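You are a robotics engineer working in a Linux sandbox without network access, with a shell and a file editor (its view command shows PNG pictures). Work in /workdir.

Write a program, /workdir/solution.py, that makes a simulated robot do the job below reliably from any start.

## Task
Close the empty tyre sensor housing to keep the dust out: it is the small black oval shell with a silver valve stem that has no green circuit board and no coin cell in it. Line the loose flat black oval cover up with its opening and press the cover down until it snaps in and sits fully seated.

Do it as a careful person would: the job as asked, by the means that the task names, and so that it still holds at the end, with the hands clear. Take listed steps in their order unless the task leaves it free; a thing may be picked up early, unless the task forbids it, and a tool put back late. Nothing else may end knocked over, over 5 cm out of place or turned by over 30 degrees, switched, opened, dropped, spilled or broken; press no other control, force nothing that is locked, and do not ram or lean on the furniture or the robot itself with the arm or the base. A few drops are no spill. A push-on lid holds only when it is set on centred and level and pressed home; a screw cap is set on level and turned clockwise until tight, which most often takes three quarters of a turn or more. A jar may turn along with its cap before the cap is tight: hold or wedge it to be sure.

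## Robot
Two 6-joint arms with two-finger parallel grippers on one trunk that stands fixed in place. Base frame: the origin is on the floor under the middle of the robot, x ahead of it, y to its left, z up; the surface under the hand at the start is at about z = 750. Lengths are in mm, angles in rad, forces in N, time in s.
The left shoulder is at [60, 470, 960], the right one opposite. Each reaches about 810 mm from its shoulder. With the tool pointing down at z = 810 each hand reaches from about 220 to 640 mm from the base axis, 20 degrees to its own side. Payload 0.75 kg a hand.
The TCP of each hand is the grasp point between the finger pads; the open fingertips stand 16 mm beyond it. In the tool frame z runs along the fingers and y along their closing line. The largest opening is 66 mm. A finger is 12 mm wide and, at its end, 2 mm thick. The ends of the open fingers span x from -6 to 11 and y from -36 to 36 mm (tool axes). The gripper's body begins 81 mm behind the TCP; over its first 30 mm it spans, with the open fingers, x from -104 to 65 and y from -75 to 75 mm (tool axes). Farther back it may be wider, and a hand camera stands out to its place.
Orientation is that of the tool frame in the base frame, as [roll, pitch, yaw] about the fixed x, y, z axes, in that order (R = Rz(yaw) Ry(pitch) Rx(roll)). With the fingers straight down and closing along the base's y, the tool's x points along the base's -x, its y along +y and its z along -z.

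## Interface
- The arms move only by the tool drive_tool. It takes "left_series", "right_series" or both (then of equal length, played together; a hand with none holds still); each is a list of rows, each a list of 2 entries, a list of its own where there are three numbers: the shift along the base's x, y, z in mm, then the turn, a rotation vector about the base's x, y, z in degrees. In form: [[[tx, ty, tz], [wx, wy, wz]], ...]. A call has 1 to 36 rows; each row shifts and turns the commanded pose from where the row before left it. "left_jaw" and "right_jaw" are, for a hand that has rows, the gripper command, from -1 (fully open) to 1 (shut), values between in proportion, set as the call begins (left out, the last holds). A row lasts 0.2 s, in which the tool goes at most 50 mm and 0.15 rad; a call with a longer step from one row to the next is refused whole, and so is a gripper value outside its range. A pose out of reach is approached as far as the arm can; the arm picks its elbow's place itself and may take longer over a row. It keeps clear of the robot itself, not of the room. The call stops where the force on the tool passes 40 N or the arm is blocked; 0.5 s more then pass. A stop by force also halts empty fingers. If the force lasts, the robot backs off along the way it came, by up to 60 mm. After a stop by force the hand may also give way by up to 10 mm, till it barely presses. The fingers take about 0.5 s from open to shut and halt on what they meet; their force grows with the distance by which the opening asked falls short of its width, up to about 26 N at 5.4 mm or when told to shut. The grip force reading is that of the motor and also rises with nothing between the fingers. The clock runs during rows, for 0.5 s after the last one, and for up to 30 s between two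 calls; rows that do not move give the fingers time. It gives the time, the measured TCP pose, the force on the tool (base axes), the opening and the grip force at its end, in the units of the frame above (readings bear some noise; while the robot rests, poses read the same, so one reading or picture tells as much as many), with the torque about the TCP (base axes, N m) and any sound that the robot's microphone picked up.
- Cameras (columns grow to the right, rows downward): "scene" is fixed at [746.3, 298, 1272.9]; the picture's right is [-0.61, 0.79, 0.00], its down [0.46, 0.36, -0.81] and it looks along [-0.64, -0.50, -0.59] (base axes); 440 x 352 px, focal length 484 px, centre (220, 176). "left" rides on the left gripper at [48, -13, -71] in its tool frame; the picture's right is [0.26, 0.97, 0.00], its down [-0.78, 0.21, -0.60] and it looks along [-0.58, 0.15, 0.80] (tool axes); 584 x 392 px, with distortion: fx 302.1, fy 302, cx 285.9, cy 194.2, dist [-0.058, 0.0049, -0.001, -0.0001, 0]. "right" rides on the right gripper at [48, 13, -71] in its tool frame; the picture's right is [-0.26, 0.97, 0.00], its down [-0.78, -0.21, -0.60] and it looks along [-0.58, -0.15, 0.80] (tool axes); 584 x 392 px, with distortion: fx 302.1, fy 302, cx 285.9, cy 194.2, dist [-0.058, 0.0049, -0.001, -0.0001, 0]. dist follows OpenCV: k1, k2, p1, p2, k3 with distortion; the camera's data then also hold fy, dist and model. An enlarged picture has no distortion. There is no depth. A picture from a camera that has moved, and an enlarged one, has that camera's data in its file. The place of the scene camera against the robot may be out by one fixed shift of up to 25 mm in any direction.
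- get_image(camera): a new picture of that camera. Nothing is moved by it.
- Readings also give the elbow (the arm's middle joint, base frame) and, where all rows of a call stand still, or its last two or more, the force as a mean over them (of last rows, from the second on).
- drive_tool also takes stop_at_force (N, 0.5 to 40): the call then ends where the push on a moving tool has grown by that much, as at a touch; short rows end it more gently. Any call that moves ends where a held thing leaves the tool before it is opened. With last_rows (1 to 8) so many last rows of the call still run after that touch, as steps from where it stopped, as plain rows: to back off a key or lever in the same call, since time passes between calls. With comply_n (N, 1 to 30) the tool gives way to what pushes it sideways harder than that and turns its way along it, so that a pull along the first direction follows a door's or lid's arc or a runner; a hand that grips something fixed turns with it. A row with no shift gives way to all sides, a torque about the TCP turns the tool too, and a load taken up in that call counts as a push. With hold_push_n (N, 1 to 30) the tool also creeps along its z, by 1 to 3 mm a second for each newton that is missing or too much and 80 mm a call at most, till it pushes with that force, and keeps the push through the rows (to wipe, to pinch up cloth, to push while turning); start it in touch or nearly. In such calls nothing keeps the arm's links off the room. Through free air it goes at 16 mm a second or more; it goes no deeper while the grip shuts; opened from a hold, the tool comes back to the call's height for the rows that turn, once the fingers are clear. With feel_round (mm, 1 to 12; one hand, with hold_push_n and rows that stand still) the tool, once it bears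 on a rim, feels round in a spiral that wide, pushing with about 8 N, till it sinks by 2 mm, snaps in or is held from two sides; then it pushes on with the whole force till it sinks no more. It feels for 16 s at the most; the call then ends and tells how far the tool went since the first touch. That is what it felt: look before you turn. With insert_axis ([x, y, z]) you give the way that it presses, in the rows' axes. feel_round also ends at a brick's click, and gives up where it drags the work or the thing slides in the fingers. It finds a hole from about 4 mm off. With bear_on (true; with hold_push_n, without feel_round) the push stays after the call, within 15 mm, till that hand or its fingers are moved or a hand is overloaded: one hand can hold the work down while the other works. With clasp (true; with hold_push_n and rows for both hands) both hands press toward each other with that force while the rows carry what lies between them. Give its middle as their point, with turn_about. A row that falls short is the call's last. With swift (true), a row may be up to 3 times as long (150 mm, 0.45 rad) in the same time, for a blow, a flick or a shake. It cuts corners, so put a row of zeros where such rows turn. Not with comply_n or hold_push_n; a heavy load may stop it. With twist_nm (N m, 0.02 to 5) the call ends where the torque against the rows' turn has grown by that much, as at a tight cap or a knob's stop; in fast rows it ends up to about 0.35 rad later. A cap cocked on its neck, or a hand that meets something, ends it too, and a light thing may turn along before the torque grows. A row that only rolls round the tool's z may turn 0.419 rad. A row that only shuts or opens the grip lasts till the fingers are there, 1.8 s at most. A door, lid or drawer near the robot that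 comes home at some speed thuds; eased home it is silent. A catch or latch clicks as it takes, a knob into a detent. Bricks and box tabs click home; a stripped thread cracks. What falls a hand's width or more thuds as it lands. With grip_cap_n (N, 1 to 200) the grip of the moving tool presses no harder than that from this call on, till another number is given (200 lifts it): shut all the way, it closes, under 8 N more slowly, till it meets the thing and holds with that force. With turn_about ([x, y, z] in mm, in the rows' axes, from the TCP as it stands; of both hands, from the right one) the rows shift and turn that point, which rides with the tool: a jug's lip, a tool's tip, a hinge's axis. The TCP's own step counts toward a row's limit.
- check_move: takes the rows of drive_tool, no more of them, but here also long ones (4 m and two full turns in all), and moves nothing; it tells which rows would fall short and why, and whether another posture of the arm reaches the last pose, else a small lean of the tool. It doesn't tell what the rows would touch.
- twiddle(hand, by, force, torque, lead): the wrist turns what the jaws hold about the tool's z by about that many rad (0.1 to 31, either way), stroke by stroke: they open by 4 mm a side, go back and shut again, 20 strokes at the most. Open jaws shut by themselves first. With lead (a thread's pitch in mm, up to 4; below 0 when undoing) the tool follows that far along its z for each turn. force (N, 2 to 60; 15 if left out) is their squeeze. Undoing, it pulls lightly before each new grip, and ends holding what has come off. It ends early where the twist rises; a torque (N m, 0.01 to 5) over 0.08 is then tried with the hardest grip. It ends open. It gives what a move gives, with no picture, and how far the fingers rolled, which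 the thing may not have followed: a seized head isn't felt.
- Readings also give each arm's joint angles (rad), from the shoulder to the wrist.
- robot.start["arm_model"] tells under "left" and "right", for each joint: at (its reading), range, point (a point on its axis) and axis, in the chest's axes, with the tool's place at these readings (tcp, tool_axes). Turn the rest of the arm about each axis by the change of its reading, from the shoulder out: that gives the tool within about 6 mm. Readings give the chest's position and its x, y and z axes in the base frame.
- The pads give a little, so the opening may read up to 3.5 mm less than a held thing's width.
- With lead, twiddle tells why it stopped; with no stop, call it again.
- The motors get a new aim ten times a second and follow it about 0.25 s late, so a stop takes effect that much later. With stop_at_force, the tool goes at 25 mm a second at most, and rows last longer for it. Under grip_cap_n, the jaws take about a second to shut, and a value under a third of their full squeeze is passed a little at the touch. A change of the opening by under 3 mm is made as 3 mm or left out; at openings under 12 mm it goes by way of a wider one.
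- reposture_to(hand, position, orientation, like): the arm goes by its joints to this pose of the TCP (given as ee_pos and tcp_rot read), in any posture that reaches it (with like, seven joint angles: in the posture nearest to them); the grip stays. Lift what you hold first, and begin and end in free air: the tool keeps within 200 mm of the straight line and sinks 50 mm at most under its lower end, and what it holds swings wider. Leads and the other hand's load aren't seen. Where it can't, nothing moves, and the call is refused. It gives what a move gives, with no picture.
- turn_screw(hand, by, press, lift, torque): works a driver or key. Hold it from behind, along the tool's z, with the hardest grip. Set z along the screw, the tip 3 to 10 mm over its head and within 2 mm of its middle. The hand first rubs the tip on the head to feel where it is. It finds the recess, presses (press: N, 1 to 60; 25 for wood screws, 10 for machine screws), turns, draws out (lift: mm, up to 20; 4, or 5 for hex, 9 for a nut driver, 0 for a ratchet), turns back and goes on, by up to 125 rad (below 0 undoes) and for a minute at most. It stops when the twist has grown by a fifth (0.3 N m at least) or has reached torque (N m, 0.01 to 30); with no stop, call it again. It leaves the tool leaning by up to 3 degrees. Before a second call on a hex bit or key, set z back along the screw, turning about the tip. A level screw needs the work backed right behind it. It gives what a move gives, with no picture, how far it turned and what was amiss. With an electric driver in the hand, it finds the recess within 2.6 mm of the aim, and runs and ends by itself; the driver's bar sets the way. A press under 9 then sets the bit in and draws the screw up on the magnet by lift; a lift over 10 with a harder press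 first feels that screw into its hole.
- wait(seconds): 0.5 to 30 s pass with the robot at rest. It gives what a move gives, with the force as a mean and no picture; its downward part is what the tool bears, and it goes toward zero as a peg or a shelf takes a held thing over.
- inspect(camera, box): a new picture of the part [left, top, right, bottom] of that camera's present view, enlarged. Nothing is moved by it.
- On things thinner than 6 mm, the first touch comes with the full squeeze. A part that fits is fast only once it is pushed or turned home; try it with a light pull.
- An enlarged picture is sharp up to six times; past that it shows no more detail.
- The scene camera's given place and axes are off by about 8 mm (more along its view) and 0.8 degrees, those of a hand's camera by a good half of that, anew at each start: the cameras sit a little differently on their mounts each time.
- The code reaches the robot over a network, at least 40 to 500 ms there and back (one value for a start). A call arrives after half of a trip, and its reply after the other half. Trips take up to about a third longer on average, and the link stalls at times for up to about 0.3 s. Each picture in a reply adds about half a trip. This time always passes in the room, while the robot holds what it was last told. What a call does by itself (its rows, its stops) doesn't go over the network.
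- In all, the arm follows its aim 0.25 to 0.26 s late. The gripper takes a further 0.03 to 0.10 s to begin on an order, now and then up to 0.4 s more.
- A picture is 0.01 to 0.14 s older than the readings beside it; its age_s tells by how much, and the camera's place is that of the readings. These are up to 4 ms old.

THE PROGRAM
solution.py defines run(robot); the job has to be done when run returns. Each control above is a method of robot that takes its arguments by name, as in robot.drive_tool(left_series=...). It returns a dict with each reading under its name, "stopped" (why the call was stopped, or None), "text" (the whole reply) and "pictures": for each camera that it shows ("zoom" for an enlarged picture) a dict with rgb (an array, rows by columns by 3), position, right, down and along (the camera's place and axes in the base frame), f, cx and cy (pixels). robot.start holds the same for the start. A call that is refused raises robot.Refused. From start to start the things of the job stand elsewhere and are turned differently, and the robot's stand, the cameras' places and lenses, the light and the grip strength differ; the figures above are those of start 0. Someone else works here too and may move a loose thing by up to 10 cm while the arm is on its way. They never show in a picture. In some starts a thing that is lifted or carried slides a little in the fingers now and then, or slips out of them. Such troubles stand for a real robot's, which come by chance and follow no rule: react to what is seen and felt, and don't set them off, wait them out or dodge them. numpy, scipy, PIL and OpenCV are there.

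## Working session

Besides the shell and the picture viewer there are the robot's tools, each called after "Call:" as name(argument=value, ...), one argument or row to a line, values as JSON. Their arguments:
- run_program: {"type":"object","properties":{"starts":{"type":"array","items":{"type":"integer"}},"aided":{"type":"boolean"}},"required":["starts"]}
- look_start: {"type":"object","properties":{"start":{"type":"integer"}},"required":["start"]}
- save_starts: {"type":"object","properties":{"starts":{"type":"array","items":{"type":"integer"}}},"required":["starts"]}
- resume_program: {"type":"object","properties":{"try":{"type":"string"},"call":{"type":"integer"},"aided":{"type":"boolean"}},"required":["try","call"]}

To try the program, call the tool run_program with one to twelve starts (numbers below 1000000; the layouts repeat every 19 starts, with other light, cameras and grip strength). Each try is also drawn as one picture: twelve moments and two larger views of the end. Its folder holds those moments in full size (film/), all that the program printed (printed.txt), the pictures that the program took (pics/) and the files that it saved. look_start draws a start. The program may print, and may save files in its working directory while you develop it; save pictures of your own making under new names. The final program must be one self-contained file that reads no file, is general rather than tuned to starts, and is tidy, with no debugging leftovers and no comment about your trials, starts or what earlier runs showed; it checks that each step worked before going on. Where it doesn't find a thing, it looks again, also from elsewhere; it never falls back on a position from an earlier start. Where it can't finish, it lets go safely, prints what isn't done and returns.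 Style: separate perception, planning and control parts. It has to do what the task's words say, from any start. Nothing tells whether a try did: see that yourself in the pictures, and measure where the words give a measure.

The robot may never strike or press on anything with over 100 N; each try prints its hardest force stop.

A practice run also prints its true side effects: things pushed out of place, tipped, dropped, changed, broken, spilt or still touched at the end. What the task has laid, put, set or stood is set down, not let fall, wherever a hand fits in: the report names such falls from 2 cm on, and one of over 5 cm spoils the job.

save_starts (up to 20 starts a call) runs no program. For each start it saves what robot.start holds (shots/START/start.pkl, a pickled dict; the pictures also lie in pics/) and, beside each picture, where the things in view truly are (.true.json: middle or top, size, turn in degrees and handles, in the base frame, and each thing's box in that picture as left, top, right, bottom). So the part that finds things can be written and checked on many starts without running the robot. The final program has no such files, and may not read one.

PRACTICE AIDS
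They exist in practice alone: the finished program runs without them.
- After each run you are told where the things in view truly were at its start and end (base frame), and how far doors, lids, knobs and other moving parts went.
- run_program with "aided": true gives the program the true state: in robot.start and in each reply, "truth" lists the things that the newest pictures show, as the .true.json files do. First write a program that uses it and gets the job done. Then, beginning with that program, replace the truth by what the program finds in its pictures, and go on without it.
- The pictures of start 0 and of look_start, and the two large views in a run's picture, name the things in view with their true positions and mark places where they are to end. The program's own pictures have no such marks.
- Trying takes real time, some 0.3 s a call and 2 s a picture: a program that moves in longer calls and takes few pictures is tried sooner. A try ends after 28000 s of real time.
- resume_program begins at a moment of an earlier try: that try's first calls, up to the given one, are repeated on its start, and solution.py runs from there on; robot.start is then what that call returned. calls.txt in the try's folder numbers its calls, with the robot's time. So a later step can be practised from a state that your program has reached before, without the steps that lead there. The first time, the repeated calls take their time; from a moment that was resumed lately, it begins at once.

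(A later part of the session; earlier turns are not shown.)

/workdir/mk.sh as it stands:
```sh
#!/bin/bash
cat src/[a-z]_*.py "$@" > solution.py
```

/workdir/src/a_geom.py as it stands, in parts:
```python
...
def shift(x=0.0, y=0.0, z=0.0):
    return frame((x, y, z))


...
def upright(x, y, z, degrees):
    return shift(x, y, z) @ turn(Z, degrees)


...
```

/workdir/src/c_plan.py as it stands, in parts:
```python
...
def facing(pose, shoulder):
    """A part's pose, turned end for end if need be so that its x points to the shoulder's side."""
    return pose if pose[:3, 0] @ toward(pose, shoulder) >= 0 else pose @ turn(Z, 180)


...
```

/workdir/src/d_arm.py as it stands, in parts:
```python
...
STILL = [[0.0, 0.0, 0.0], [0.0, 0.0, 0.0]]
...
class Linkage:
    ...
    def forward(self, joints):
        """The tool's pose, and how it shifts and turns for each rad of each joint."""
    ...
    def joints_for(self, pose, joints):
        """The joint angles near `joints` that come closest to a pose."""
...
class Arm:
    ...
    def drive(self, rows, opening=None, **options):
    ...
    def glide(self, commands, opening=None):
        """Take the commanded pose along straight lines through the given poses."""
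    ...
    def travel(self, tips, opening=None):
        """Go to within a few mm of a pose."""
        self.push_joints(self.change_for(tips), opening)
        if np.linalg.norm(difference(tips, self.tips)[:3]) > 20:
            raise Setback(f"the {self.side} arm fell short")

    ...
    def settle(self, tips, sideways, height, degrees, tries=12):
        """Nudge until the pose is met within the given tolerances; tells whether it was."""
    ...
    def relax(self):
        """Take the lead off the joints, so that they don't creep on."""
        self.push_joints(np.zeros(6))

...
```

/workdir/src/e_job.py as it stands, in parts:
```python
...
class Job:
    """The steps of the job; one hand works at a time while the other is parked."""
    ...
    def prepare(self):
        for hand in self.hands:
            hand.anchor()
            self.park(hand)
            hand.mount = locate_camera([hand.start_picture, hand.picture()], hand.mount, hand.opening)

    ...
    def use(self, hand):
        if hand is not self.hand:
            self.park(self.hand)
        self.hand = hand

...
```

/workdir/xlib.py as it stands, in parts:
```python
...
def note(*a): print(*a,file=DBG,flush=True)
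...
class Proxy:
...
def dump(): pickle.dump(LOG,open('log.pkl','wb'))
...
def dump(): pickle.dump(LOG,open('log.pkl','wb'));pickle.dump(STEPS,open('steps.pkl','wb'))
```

Call:
run_program(
  starts=[22],
  aided=true,
)

```text
start 22: the program ran to its end; ended at 302 s after 262 calls; force stops 0; side effects: none; picture: runs/033_start22/film.png
truly, at the start (base frame, mm): empty sensor housing middle [376.0, -116.0, 763.0], turned 152.0 degrees; sensor cover middle [400.0, 100.0, 751.0], turned -90.0 degrees; spares box lid middle [620.0, 176.0, 898.0], turned to -0.0 degrees (shut 0.0, open 150.0); valve nut middle [367.0, -126.0, 764.0], turned to 0.0 degrees (shut 0.0, open 720.0); spares box middle [622.0, 184.0, 825.0], turned -21.0 degrees; thread spool middle [664.0, 168.0, 774.0], turned -90.0 degrees; nail brush middle [490.0, 430.0, 767.0], turned -115.0 degrees; zip bag flap middle [626.0, -56.0, 752.0], turned to -0.0 degrees (shut 0.0, open 120.0); zip bag middle [637.0, -70.0, 753.0], turned -90.0 degrees; old coin cell middle [600.0, -156.0, 753.0], turned -77.0 degrees; old coin cell middle [696.0, -13.0, 755.0], turned -83.0 degrees; new coin cell middle [649.0, -85.0, 753.0], turned 28.0 degrees; sensor board middle [606.0, -181.0, 753.0], turned -77.0 degrees; open tyre sensor middle [716.0, -24.0, 763.0], turned -83.0 degrees; sensor board middle [699.0, -38.0, 755.0], turned -83.0 degrees; valve nut middle [730.0, -28.0, 765.0], turned to 0.0 degrees (shut 0.0, open 720.0)
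truly, at the end (base frame, mm): empty sensor housing middle [373.0, -53.0, 763.0], turned 173.0 degrees; valve nut middle [368.0, -65.0, 764.0], turned to 0.0 degrees (shut 0.0, open 720.0); sensor cover middle [400.0, 100.0, 751.0], turned -90.0 degrees; old coin cell middle [600.0, -156.0, 753.0], turned -77.0 degrees; zip bag flap middle [626.0, -56.0, 752.0], turned to -0.0 degrees (shut 0.0, open 120.0); sensor board middle [606.0, -181.0, 753.0], turned -77.0 degrees; zip bag middle [637.0, -70.0, 753.0], turned -90.0 degrees; new coin cell middle [649.0, -85.0, 753.0], turned 28.0 degrees; lamp switch middle [283.0, 586.0, 786.0], slid to 12.0 (shut 0.0, open 12.0); zip bag flap middle [666.0, -157.0, 752.0], turned to -0.0 degrees (shut 0.0, open 120.0); nail brush middle [490.0, 430.0, 767.0], turned -115.0 degrees; new coin cell middle [684.0, -137.0, 755.0], turned -66.0 degrees; old coin cell middle [696.0, -13.0, 755.0], turned -83.0 degrees; sensor board middle [699.0, -38.0, 755.0], turned -83.0 degrees; zip bag middle [699.0, -123.0, 755.0], turned -90.0 degrees; zip bag middle [675.0, -171.0, 753.0], turned -90.0 degrees
truly, parts that move: spares box lid turns from 0 (shut) to 150 (open) degrees: -0 at the start, -0 to -0 on the way, -0 at the end; valve nut turns from 0 (shut) to 720 (open) degrees: 0 at the start, 0 to 0 on the way, 0 at the end; zip bag flap turns from 0 (shut) to 120 (open) degrees: -0 at the start, -0 to -0 on the way, -0 at the end; valve nut turns from 0 (shut) to 720 (open) degrees: 0 at the start, 0 to 0 on the way, 0 at the end; valve nut turns from 0 (shut) to 720 (open) degrees: 0 at the start, 0 to 0 on the way, 0 at the end; zip bag flap turns from 0 (shut) to 120 (open) degrees: -0 at the start, -0 to -0 on the way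, -0 at the end; zip bag flap turns from 0 (shut) to 120 (open) degrees: -0 at the start, -0 to -0 on the way, -0 at the end; lamp switch slides from 0 (shut) to 12 (open) mm: 12 at the start, 12 to 12 on the way, 12 at the end
```

```bash
cd /workdir && grep -v truth runs/033_start22/dbg.txt | cut -c1-130 | head -135
```

```text
    travel l [250. 380. 950.] 180 err [-0.2 -0.2  5.2 -0.7 -1.8  0.1]
    travel r [ 250. -380.  950.] 180 err [ 0.8  0.7  6.   0.5 -0.9  0. ]
    travel l [400.   0. 890.] 180 err [ 2.1 -0.1 -6.   0.2 -0.  -0. ]
    travel l [400.   0. 830.] 180 err [-2.8  2.8 -8.4  1.1  0.9 -0.1]
JOINT 3 [-173.12 -127.83    4.97  -33.66   45.85    6.86]
 cmd   1 got  -0.3 [ 0.1  -0.03  0.4  -0.11  0.    0.  ] [0.937, 1.014, 0.0, 0.675, 0.003, 1.484, 0.935]
 cmd   2 got   2.0 [ 0.33 -1.16  2.59 -0.23 -0.11  0.  ] [0.937, 1.014, 0.0, 0.668, 0.003, 1.487, 0.935]
 cmd   3 got   1.8 [ 0.46 -1.26  2.88 -0.23 -0.23  0.  ] [0.937, 1.014, 0.0, 0.667, 0.003, 1.489, 0.935]
 cmd   4 got   2.6 [ 0.46 -1.58  3.18 -0.29 -0.23  0.01] [0.937, 1.014, 0.0, 0.667, 0.003, 1.489, 0.935]
 cmd   5 got   2.9 [ 0.46 -1.68  3.38 -0.29 -0.23  0.01] [0.937, 1.014, 0.0, 0.667, 0.003, 1.489, 0.935]
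 cmd   6 got   2.6 [ 0.46 -1.58  3.38 -0.29 -0.23  0.01] [0.937, 1.014, 0.0, 0.667, 0.003, 1.489, 0.935]
 cmd   7 got   3.3 [ 0.36 -1.68  3.48 -0.29 -0.23  0.01] [0.937, 1.012, 0.0, 0.667, 0.003, 1.489, 0.935]
 cmd   8 got   3.3 [ 0.36 -1.68  3.68 -0.29 -0.23  0.01] [0.937, 1.012, 0.0, 0.667, 0.003, 1.489, 0.935]
 cmd   7 got   3.3 [ 0.36 -1.68  3.88 -0.29 -0.23  0.01] [0.937, 1.012, 0.0, 0.667, 0.003, 1.489, 0.935]
 cmd   6 got   3.3 [ 0.36 -1.68  3.98 -0.29 -0.23  0.01] [0.937, 1.012, 0.0, 0.667, 0.003, 1.489, 0.935]
 cmd   5 got   3.7 [ 0.26 -1.68  4.08 -0.29 -0.23  0.01] [0.937, 1.012, 0.0, 0.667, 0.003, 1.489, 0.935]
 cmd   4 got   3.9 [ 0.26 -1.78  4.18 -0.29 -0.23  0.01] [0.937, 1.012, 0.0, 0.667, 0.003, 1.489, 0.935]
 cmd   3 got   4.3 [ 0.16 -1.78  4.38 -0.29 -0.23  0.01] [0.937, 1.012, 0.0, 0.667, 0.003, 1.489, 0.935]
 cmd   2 got   4.4 [ 0.16 -1.81  4.37 -0.4  -0.23  0.01] [0.937, 1.011, 0.0, 0.667, 0.003, 1.489, 0.935]
 cmd   1 got   4.0 [ 0.48 -2.11  5.57 -0.4  -0.29  0.01] [0.937, 1.012, 0.0, 0.663, 0.003, 1.491, 0.935]
 cmd   0 got   4.0 [ 0.58 -2.24  5.87 -0.52 -0.29  0.01] [0.937, 1.011, 0.0, 0.663, 0.003, 1.491, 0.935]
 cmd  -1 got   4.3 [ 0.58 -2.34  6.07 -0.52 -0.29  0.01] [0.937, 1.011, 0.0, 0.661, 0.003, 1.491, 0.935]
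 cmd  -2 got   1.1 [ 1.11 -1.91  6.26 -0.4  -0.4   0.01] [0.937, 1.011, 0.0, 0.661, 0.002, 1.491, 0.935]
 cmd  -3 got   0.8 [ 1.21 -1.91  6.36 -0.4  -0.4   0.01] [0.937, 1.011, 0.0, 0.661, 0.002, 1.491, 0.935]
 cmd  -4 got   0.5 [ 1.21 -1.81  6.36 -0.4  -0.4   0.01] [0.937, 1.011, 0.0, 0.663, 0.002, 1.491, 0.935]
 cmd  -5 got  -0.2 [ 1.31 -1.71  6.36 -0.4  -0.4   0.01] [0.937, 1.011, 0.0, 0.663, 0.002, 1.491, 0.935]
 cmd  -6 got  -0.2 [ 1.31 -1.71  6.46 -0.4  -0.4   0.01] [0.937, 1.011, 0.0, 0.663, 0.002, 1.491, 0.935]
 cmd  -4 got  -0.8 [ 1.41 -1.61  6.46 -0.4  -0.4   0.01] [0.937, 1.011, 0.0, 0.663, 0.002, 1.491, 0.935]
 cmd  -2 got  -0.8 [ 1.41 -1.61  6.56 -0.4  -0.4   0.01] [0.937, 1.011, 0.0, 0.663, 0.002, 1.491, 0.935]
 cmd   0 got  -0.9 [ 1.44 -1.61  6.65 -0.4  -0.52  0.01] [0.937, 1.011, 0.0, 0.663, 0.0, 1.491, 0.935]
 cmd   2 got   0.9 [ 1.11 -1.84  6.76 -0.52 -0.4   0.01] [0.937, 1.009, 0.0, 0.663, 0.003, 1.491, 0.935]
 cmd   4 got   0.9 [ 1.11 -1.84  6.76 -0.52 -0.4   0.01] [0.937, 1.009, 0.0, 0.663, 0.003, 1.491, 0.935]
 cmd   6 got   0.9 [ 1.11 -1.84  6.76 -0.52 -0.4   0.01] [0.937, 1.009, 0.0, 0.665, 0.003, 1.491, 0.935]
 cmd   4 got   0.9 [ 1.11 -1.84  6.66 -0.52 -0.4   0.01] [0.937, 1.009, 0.0, 0.665, 0.003, 1.491, 0.935]
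 cmd   2 got   0.9 [ 1.11 -1.84  6.66 -0.52 -0.4   0.01] [0.937, 1.009, 0.0, 0.665, 0.003, 1.491, 0.935]
 cmd   0 got   0.7 [ 1.11 -1.74  6.66 -0.52 -0.4   0.01] [0.937, 1.009, 0.0, 0.665, 0.003, 1.489, 0.935]
JOINT 4 [-127.62  173.9     7.84   46.19   33.9    -0.15]
 cmd   1 got   0.0 [ 0.   0.  -0.1  0.   0.   0. ] [0.937, 1.009, 0.0, 0.667, 0.003, 1.489, 0.934]
 cmd   2 got   0.4 [ 0.   0.1 -0.1  0.   0.   0. ] [0.937, 1.009, 0.0, 0.667, 0.003, 1.489, 0.934]
 cmd   3 got   7.7 [-0.95  1.36 -3.48  0.23  0.17 -0.  ] [0.937, 1.007, 0.0, 0.679, 0.003, 1.482, 0.934]
 cmd   4 got   8.1 [-0.95  1.46 -3.58  0.23  0.17 -0.  ] [0.937, 1.007, 0.0, 0.681, 0.003, 1.482, 0.934]
 cmd   5 got   8.1 [-0.95  1.46 -3.58  0.23  0.17  0.05] [0.937, 1.007, 0.0, 0.681, 0.003, 1.482, 0.934]
 cmd   6 got   8.8 [-0.62  1.91 -3.49  0.4   0.06 -0.01] [0.937, 1.007, 0.0, 0.681, 0.0, 1.482, 0.934]
 cmd   7 got   8.8 [-0.62  1.91 -3.29  0.4   0.06 -0.01] [0.937, 1.007, 0.0, 0.681, 0.0, 1.484, 0.934]
 cmd   8 got   8.5 [-0.62  1.81 -3.09  0.4   0.06 -0.01] [0.937, 1.007, 0.0, 0.679, 0.0, 1.484, 0.934]
 cmd   7 got   8.2 [-0.52  1.81 -2.69  0.4   0.06 -0.01] [0.937, 1.007, 0.0, 0.679, 0.0, 1.484, 0.934]
 cmd   6 got   7.7 [-0.53  1.68 -2.49  0.29  0.11 -0.  ] [0.937, 1.005, 0.0, 0.679, 0.0, 1.484, 0.934]
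 cmd   5 got   4.0 [-0.43  0.75 -0.99  0.17  0.11 -0.  ] [0.937, 1.005, 0.0, 0.674, 0.002, 1.487, 0.934]
 cmd   4 got   3.7 [-0.33  0.75 -0.79  0.17  0.11 -0.  ] [0.937, 1.005, 0.0, 0.674, 0.002, 1.487, 0.934]
 cmd   3 got  -0.3 [0.1 0.  2.  0.  0.  0. ] [0.937, 1.005, 0.0, 0.665, 0.002, 1.492, 0.934]
 cmd   2 got  -2.3 [ 0.83 -0.02  2.29 -0.06 -0.11  0.  ] [0.937, 1.007, 0.0, 0.661, 0.002, 1.494, 0.934]
 cmd   1 got  -3.0 [ 0.93 -0.12  2.49 -0.06 -0.11  0.  ] [0.937, 1.007, 0.0, 0.661, 0.002, 1.494, 0.934]
 cmd   0 got  -3.7 [ 0.93 -0.32  2.69 -0.06 -0.11  0.  ] [0.937, 1.007, 0.0, 0.66, 0.002, 1.494, 0.934]
 cmd  -1 got  -3.7 [ 0.63 -0.52  2.79 -0.06 -0.11  0.  ] [0.937, 1.007, 0.0, 0.66, 0.002, 1.494, 0.934]
 cmd  -2 got   2.2 [-0.43  0.28 -1.69 -0.06  0.11  0.  ] [0.937, 1.005, 0.0, 0.677, 0.005, 1.48, 0.934]
 cmd  -3 got   2.0 [-0.33  0.28 -1.59 -0.06  0.11  0.  ] [0.937, 1.005, 0.0, 0.677, 0.005, 1.48, 0.934]
 cmd  -4 got   1.2 [-0.2   0.18 -1.4  -0.06  0.    0.  ] [0.937, 1.005, 0.0, 0.675, 0.005, 1.48, 0.934]
 cmd  -5 got  -0.6 [-0.   -0.16 -1.2  -0.17  0.    0.12] [0.935, 1.005, 0.0, 0.675, 0.005, 1.48, 0.934]
 cmd  -6 got  -1.9 [ 0.2  -0.36 -1.   -0.17  0.    0.12] [0.935, 1.005, 0.0, 0.675, 0.005, 1.48, 0.934]
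 cmd  -4 got  -2.0 [ 0.5  -0.16 -0.3  -0.17  0.    0.12] [0.935, 1.005, 0.0, 0.674, 0.005, 1.48, 0.934]
 cmd  -2 got  -3.1 [ 0.6  -0.39 -0.1  -0.29  0.    0.12] [0.935, 1.005, 0.0, 0.674, 0.005, 1.48, 0.934]
 cmd   0 got  -3.6 [ 0.63 -0.49  0.09 -0.29 -0.11  0.13] [0.935, 1.005, 0.0, 0.672, 0.005, 1.48, 0.934]
 cmd   2 got   1.6 [-0.03  0.4   0.31  0.    0.11  0.  ] [0.935, 1.005, 0.0, 0.67, 0.003, 1.489, 0.934]
 cmd   4 got   0.8 [0.1 0.3 0.6 0.  0.  0. ] [0.935, 1.005, 0.0, 0.67, 0.003, 1.489, 0.934]
 cmd   6 got   1.2 [0.1 0.4 0.5 0.  0.  0. ] [0.935, 1.005, 0.0, 0.67, 0.003, 1.489, 0.934]
 cmd   4 got   2.0 [-0.03  0.5   0.51  0.    0.11  0.  ] [0.935, 1.005, 0.0, 0.67, 0.003, 1.489, 0.934]
 cmd   2 got   2.0 [-0.03  0.5   0.81  0.    0.11  0.  ] [0.935, 1.005, 0.0, 0.67, 0.003, 1.489, 0.934]
 cmd   0 got  -5.0 [ 0.93 -0.65  3.89 -0.17 -0.11  0.  ] [0.937, 1.005, 0.0, 0.66, 0.003, 1.494, 0.934]
JOINT 5 [-0.01 -5.41 -0.07  0.73 -0.72 57.29]
 cmd   1 got   0.0 [0.  0.  0.1 0.  0.  0. ] [0.937, 1.005, 0.0, 0.66, 0.003, 1.494, 0.934]
 cmd   2 got   0.0 [0.  0.  0.1 0.  0.  0. ] [0.937, 1.005, 0.0, 0.66, 0.003, 1.494, 0.934]
 cmd   3 got   0.0 [ 0.  -0.1  0.1  0.   0.   0. ] [0.937, 1.005, 0.0, 0.658, 0.003, 1.494, 0.934]
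 cmd   4 got   0.0 [ 0.  -0.1  0.1  0.   0.   0. ] [0.937, 1.005, 0.0, 0.658, 0.003, 1.494, 0.934]
 cmd   5 got   0.0 [-0.1 -0.2  0.1  0.   0.   0. ] [0.937, 1.005, 0.0, 0.658, 0.003, 1.494, 0.934]
 cmd   6 got  -0.0 [-0.07 -0.2   0.19 -0.   -0.11 -0.  ] [0.937, 1.005, 0.0, 0.658, 0.003, 1.494, 0.934]
 cmd   7 got   3.3 [-0.2  -1.31  2.3  -0.34  0.    0.19] [0.937, 1.005, 0.0, 0.649, 0.005, 1.499, 0.937]
 cmd   8 got   3.3 [-0.1  -1.31  2.3  -0.34  0.    0.19] [0.937, 1.005, 0.0, 0.649, 0.005, 1.499, 0.937]
 cmd   7 got   3.3 [-0.1  -1.21  2.2  -0.34  0.    0.19] [0.937, 1.005, 0.0, 0.649, 0.005, 1.499, 0.937]
 cmd   6 got   3.2 [ 0.23 -0.98  2.09 -0.23 -0.11  0.19] [0.937, 1.005, 0.0, 0.649, 0.005, 1.499, 0.937]
 cmd   5 got   3.2 [ 0.23 -0.98  1.89 -0.23 -0.11  0.19] [0.937, 1.005, 0.0, 0.651, 0.005, 1.499, 0.937]
 cmd   4 got   3.2 [ 0.13 -0.98  1.79 -0.23 -0.11  0.19] [0.937, 1.007, 0.0, 0.651, 0.005, 1.499, 0.937]
 cmd   3 got   3.2 [ 0.03 -0.88  1.89 -0.23 -0.11  0.19] [0.937, 1.007, 0.0, 0.651, 0.003, 1.499, 0.937]
 cmd   2 got   3.2 [ 0.03 -0.88  1.89 -0.23 -0.11  0.19] [0.937, 1.007, 0.0, 0.651, 0.003, 1.499, 0.937]
 cmd   1 got   3.2 [ 0.03 -0.88  1.79 -0.23 -0.11  0.19] [0.937, 1.007, 0.0, 0.651, 0.003, 1.499, 0.937]
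 cmd   0 got   3.2 [ 0.03 -0.88  1.69 -0.23 -0.11  0.19] [0.937, 1.007, 0.0, 0.651, 0.003, 1.499, 0.937]
 cmd  -1 got   3.2 [ 0.13 -0.78  1.69 -0.23 -0.11  0.19] [0.937, 1.007, 0.0, 0.651, 0.003, 1.499, 0.937]
 cmd  -2 got   3.2 [ 0.13 -0.78  1.59 -0.23 -0.11  0.19] [0.937, 1.007, 0.0, 0.651, 0.003, 1.499, 0.937]
 cmd  -3 got  -2.0 [ 0.33 -0.62  1.59 -0.11 -0.11 -0.11] [0.937, 1.007, 0.0, 0.651, 0.002, 1.499, 0.932]
 cmd  -4 got  -2.0 [ 0.33 -0.62  1.59 -0.11 -0.11 -0.11] [0.937, 1.007, 0.0, 0.651, 0.002, 1.499, 0.932]
 cmd  -5 got  -2.0 [ 0.33 -0.72  1.59 -0.11 -0.11 -0.11] [0.937, 1.007, 0.0, 0.651, 0.002, 1.499, 0.932]
 cmd  -6 got  -2.0 [ 0.35 -0.72  1.58 -0.12 -0.17 -0.11] [0.937, 1.007, 0.0, 0.649, 0.002, 1.499, 0.932]
 cmd  -4 got  -2.0 [ 0.25 -0.82  1.48 -0.12 -0.17 -0.11] [0.937, 1.007, 0.0, 0.649, 0.002, 1.499, 0.932]
 cmd  -2 got  -2.0 [ 0.25 -0.82  1.48 -0.12 -0.17 -0.11] [0.937, 1.007, 0.0, 0.649, 0.002, 1.499, 0.932]
 cmd   0 got  -2.0 [-0.93 -0.3  -1.29 -0.06  0.11 -0.11] [0.937, 1.007, 0.0, 0.66, 0.005, 1.494, 0.932]
 cmd   2 got  -2.0 [-1.16  0.04 -2.18  0.12  0.23 -0.12] [0.937, 1.007, 0.0, 0.663, 0.005, 1.492, 0.932]
 cmd   4 got  -2.0 [-1.26  0.14 -2.28  0.12  0.23 -0.12] [0.937, 1.007, 0.0, 0.665, 0.005, 1.491, 0.932]
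 cmd   6 got   3.2 [-0.6   0.4  -2.4   0.06 -0.    0.18] [0.937, 1.007, 0.0, 0.665, 0.002, 1.491, 0.937]
 cmd   4 got   3.2 [-0.7   0.4  -2.5   0.06 -0.    0.18] [0.937, 1.007, 0.0, 0.665, 0.002, 1.491, 0.939]
 cmd   2 got   3.2 [-0.7   0.4  -2.5   0.06 -0.    0.18] [0.937, 1.007, 0.0, 0.665, 0.002, 1.489, 0.939]
 cmd   0 got   3.2 [-0.83 -0.22 -2.59 -0.    0.11  0.18] [0.937, 1.007, 0.0, 0.667, 0.005, 1.487, 0.939]
JOINT 0 [-468.1  -336.78    0.      0.      0.    -57.3 ]
 cmd   1 got  -0.1 [ 0.   0.1 -0.1  0.   0.   0. ] [0.937, 1.005, 0.0, 0.667, 0.005, 1.487, 0.939]
 cmd   2 got   0.0 [ 0.   0.  -0.1  0.   0.   0. ] [0.937, 1.005, 0.0, 0.667, 0.005, 1.485, 0.939]
 cmd   3 got   0.1 [-0.47  0.53 -2.21  0.06 -0.11 -0.18] [0.939, 1.005, 0.0, 0.674, 0.002, 1.482, 0.937]
 cmd   4 got   0.3 [-0.47  0.33 -2.01  0.06 -0.11 -0.18] [0.939, 1.005, 0.0, 0.674, 0.002, 1.482, 0.937]
 cmd   5 got   0.6 [-0.57  0.23 -1.91  0.06 -0.11 -0.18] [0.939, 1.005, 0.0, 0.674, 0.002, 1.482, 0.937]
 cmd   6 got   3.4 [-2.43  0.01 -3.59  0.17  0.11 -0.59] [0.941, 1.005, 0.0, 0.679, 0.003, 1.478, 0.932]
 cmd   7 got   3.6 [-2.53  0.01 -3.49  0.17  0.11 -0.59] [0.941, 1.005, 0.0, 0.679, 0.003, 1.478, 0.932]
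 cmd   8 got   3.6 [-2.53  0.01 -3.39  0.17  0.11 -0.59] [0.941, 1.005, 0.0, 0.681, 0.003, 1.478, 0.932]
 cmd   7 got   3.7 [-2.63  0.01 -3.29  0.17  0.11 -0.59] [0.941, 1.005, 0.0, 0.681, 0.003, 1.478, 0.932]
 cmd   6 got   3.9 [-2.73 -0.09 -3.29  0.17  0.11 -0.59] [0.941, 1.004, 0.0, 0.681, 0.003, 1.478, 0.932]
 cmd   5 got   4.0 [-2.5  -0.53 -2.5   0.06 -0.   -0.58] [0.941, 1.004, 0.0, 0.677, 0.003, 1.48, 0.93]
 cmd   4 got   4.0 [-2.5  -0.51 -2.4   0.06 -0.   -0.7 ] [0.941, 1.004, 0.0, 0.677, 0.003, 1.48, 0.93]
 cmd   3 got   4.0 [-2.5  -0.51 -2.4   0.06 -0.   -0.7 ] [0.941, 1.004, 0.0, 0.677, 0.003, 1.48, 0.93]
 cmd   2 got   3.8 [-2.4  -0.41 -2.3   0.06 -0.   -0.7 ] [0.941, 1.004, 0.0, 0.679, 0.003, 1.48, 0.93]
 cmd   1 got   3.2 [-2.13 -0.16 -2.29 -0.06  0.11 -0.58] [0.939, 1.004, 0.0, 0.679, 0.005, 1.48, 0.93]
 cmd   0 got   2.2 [-1.73  0.24 -2.19 -0.06  0.11 -0.53] [0.939, 1.004, 0.0, 0.679, 0.005, 1.48, 0.93]
 cmd  -1 got   1.6 [-1.53  0.56 -2.29  0.06  0.11 -0.47] [0.939, 1.002, 0.0, 0.681, 0.005, 1.478, 0.93]
 cmd  -2 got  -0.7 [-0.43  1.33 -1.99  0.    0.11 -0.3 ] [0.935, 1.002, 0.0, 0.681, 0.005, 1.48, 0.93]
 cmd  -3 got  -1.3 [-0.03  1.33 -1.69  0.    0.11 -0.3 ] [0.935, 1.002, 0.0, 0.679, 0.005, 1.48, 0.93]
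 cmd  -4 got  -1.8 [ 0.5   1.1  -1.2  -0.11  0.   -0.3 ] [0.934, 1.002, 0.0, 0.677, 0.007, 1.48, 0.93]
 cmd  -5 got  -4.3 [ 2.1   1.35  0.1  -0.23  0.   -0.18] [0.932, 1.002, 0.0, 0.674, 0.007, 1.482, 0.929]
 cmd  -6 got  -4.9 [ 2.73  1.04  3.19 -0.23 -0.11  0.  ] [0.932, 1.004, 0.0, 0.661, 0.005, 1.492, 0.934]
 cmd  -4 got  -5.6 [ 3.61  0.49  5.16 -0.4  -0.4   0.  ] [0.932, 1.004, 0.0, 0.654, 0.003, 1.494, 0.934]
 cmd  -2 got  -4.8 [ 3.61 -0.24  7.06 -0.51 -0.4   0.01] [0.932, 1.004, 0.0, 0.648, 0.003, 1.499, 0.934]
 cmd   0 got  -1.8 [ 2.11 -1.11  6.66 -0.4  -0.4   0.  ] [0.935, 1.004, 0.0, 0.648, 0.003, 1.499, 0.935]
 cmd   2 got  -1.0 [ 1.71 -1.41  6.56 -0.4  -0.4   0.  ] [0.937, 1.004, 0.0, 0.648, 0.003, 1.499, 0.937]
 cmd   4 got   1.6 [-0.62 -0.71  0.17 -0.11 -0.29 -0.18] [0.941, 1.004, 0.0, 0.67, 0.002, 1.484, 0.937]
 cmd   6 got   3.3 [-1.42 -1.3   0.07 -0.11 -0.29 -0.3 ] [0.942, 1.004, 0.0, 0.67, 0.002, 1.484, 0.937]
 cmd   4 got   4.0 [-1.25 -2.23  3.28 -0.23 -0.17 -0.29] [0.942, 1.004, 0.0, 0.66, 0.003, 1.491, 0.937]
 cmd   2 got   3.6 [-1.05 -2.07  3.28 -0.34 -0.17 -0.29] [0.941, 1.004, 0.0, 0.66, 0.003, 1.491, 0.935]
 cmd   0 got   1.8 [-0.15 -1.57  3.48 -0.34 -0.17 -0.29] [0.939, 1.004, 0.0, 0.66, 0.003, 1.491, 0.934]
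    travel l [397.   1. 860.] 180 err [-1.1  1.6 -1.5 -0.  -0.  -0.1]
    travel l [250. 380. 950.] 180 err [ 1.5 -2.9  9.1 -0.4 -1.4 -0. ]
    travel r [380. -60. 890.] 180 err [ 2.1 -2.8 -5.9 -0.1 -0.   0.1]
```

```bash
cd /workdir && sed -n 1,12p runs/033_start22/calls.txt | cut -c1-400; cat > x6.py <<'E'
def run(robot):
  robot=Proxy(robot);rng=np.random.default_rng(1)
  def show(h,tag,q,q0):
    r=h.reply;J=h.linkage.forward(h.joints)[1].copy();J[3:]=np.radians(J[3:])
    F=np.r_[r.get(h.side+'_mean force',r[h.side+'_wrist_force']),np.array(r[h.side+'_ft_torque'])*1e3]
    F=np.r_[r[h.side+'_wrist_force'],np.array(r[h.side+'_ft_torque'])*1e3]
    lead=-J.T@F/h.STIFFNESS*1e3
    f=lambda v:' '.join(f'{x:5.1f}' for x in v)
    note(tag,'cmd',f((q-q0)*1e3),'| q',f((h.joints-q0)*1e3),'| aim',f((h.joints-q0)*1e3+lead))
  try:
    j=Job(robot);j.prepare()
    for h,pts in ((j.hands[0],[(400,0),(330,80)]),):
      j.use(h)
      for x,y in pts:
        g=facing(upright(x,y,830,0),h.shoulder)
        h.travel(shift(z=60)@g);h.travel(g);h.settle(g,1,1,1,3);h.relax()
        note(h.reply['text'])
        q=h.linkage.joints_for(h.command,h.joints);q0=h.joints.copy()
        for k in range(6):
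            h.drive([STILL]*3);show(h,'still',q,q0)
        for k in (5,4):
          note('JOINT',k)
          for d in [1]*10+[-1]*10+[4,-4]*3:
            q[k]+=d*1e-3
            h.glide([h.linkage.forward(q)[0]])
            show(h,'step ',q,q0)
  except Exception as e: print(traceback.format_exc())
  finally: dump()
E
./mk.sh xlib.py x6.py
```

```text
1 0.9 s reposture_to
2 3.6 s drive_tool
3 3.8 s get_image
4 5.6 s reposture_to
5 8.3 s drive_tool
6 8.5 s get_image
7 12.9 s drive_tool
8 14.4 s drive_tool
9 15.6 s drive_tool
10 16.7 s drive_tool
11 17.8 s drive_tool
12 18.9 s drive_tool
```

Call:
run_program(
  starts=[22],
  aided=true,
)

```text
start 22: the program ran to its end; ended at 158 s after 134 calls; force stops 0; side effects: none; picture: runs/034_start22/film.png
truly, at the start (base frame, mm): empty sensor housing middle [376.0, -116.0, 763.0], turned 152.0 degrees; sensor cover middle [400.0, 100.0, 751.0], turned -90.0 degrees; spares box lid middle [620.0, 176.0, 898.0], turned to -0.0 degrees (shut 0.0, open 150.0); valve nut middle [367.0, -126.0, 764.0], turned to 0.0 degrees (shut 0.0, open 720.0); spares box middle [622.0, 184.0, 825.0], turned -21.0 degrees; thread spool middle [664.0, 168.0, 774.0], turned -90.0 degrees; nail brush middle [490.0, 430.0, 767.0], turned -115.0 degrees; zip bag flap middle [626.0, -56.0, 752.0], turned to -0.0 degrees (shut 0.0, open 120.0); zip bag middle [637.0, -70.0, 753.0], turned -90.0 degrees; old coin cell middle [600.0, -156.0, 753.0], turned -77.0 degrees; old coin cell middle [696.0, -13.0, 755.0], turned -83.0 degrees; new coin cell middle [649.0, -85.0, 753.0], turned 28.0 degrees; sensor board middle [606.0, -181.0, 753.0], turned -77.0 degrees; open tyre sensor middle [716.0, -24.0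, 763.0], turned -83.0 degrees; sensor board middle [699.0, -38.0, 755.0], turned -83.0 degrees; valve nut middle [730.0, -28.0, 765.0], turned to 0.0 degrees (shut 0.0, open 720.0)
truly, at the end (base frame, mm): empty sensor housing middle [376.0, -116.0, 763.0], turned 152.0 degrees; sensor cover middle [400.0, 100.0, 751.0], turned -90.0 degrees; valve nut middle [367.0, -126.0, 764.0], turned to 0.0 degrees (shut 0.0, open 720.0); spares box lid middle [620.0, 176.0, 898.0], turned to -0.0 degrees (shut 0.0, open 150.0); spares box middle [622.0, 184.0, 825.0], turned -21.0 degrees; bare sensor board middle [522.0, -547.0, 753.0], turned -95.0 degrees; nail brush middle [490.0, 430.0, 767.0], turned -115.0 degrees; sensor board middle [606.0, -181.0, 753.0], turned -77.0 degrees; zip bag flap middle [666.0, -157.0, 752.0], turned to -0.0 degrees (shut 0.0, open 120.0); new coin cell middle [684.0, -137.0, 755.0], turned -66.0 degrees; zip bag middle [699.0, -123.0, 755.0], turned -90.0 degrees; zip bag middle [675.0, -171.0, 753.0], turned -90.0 degrees; cell tester middle [600.0, -585.0, 764.0], turned -90.0 degrees
truly, parts that move: spares box lid turns from 0 (shut) to 150 (open) degrees: -0 at the start, -0 to -0 on the way, -0 at the end; valve nut turns from 0 (shut) to 720 (open) degrees: 0 at the start, 0 to 0 on the way, 0 at the end; zip bag flap turns from 0 (shut) to 120 (open) degrees: -0 at the start, -0 to -0 on the way, -0 at the end; valve nut turns from 0 (shut) to 720 (open) degrees: 0 at the start, 0 to 0 on the way, 0 at the end; valve nut turns from 0 (shut) to 720 (open) degrees: 0 at the start, 0 to 0 on the way, 0 at the end; zip bag flap turns from 0 (shut) to 120 (open) degrees: -0 at the start, -0 to -0 on the way, -0 at the end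; zip bag flap turns from 0 (shut) to 120 (open) degrees: -0 at the start, -0 to -0 on the way, -0 at the end; lamp switch slides from 0 (shut) to 12 (open) mm: 12 at the start, 12 to 12 on the way, 12 at the end
```

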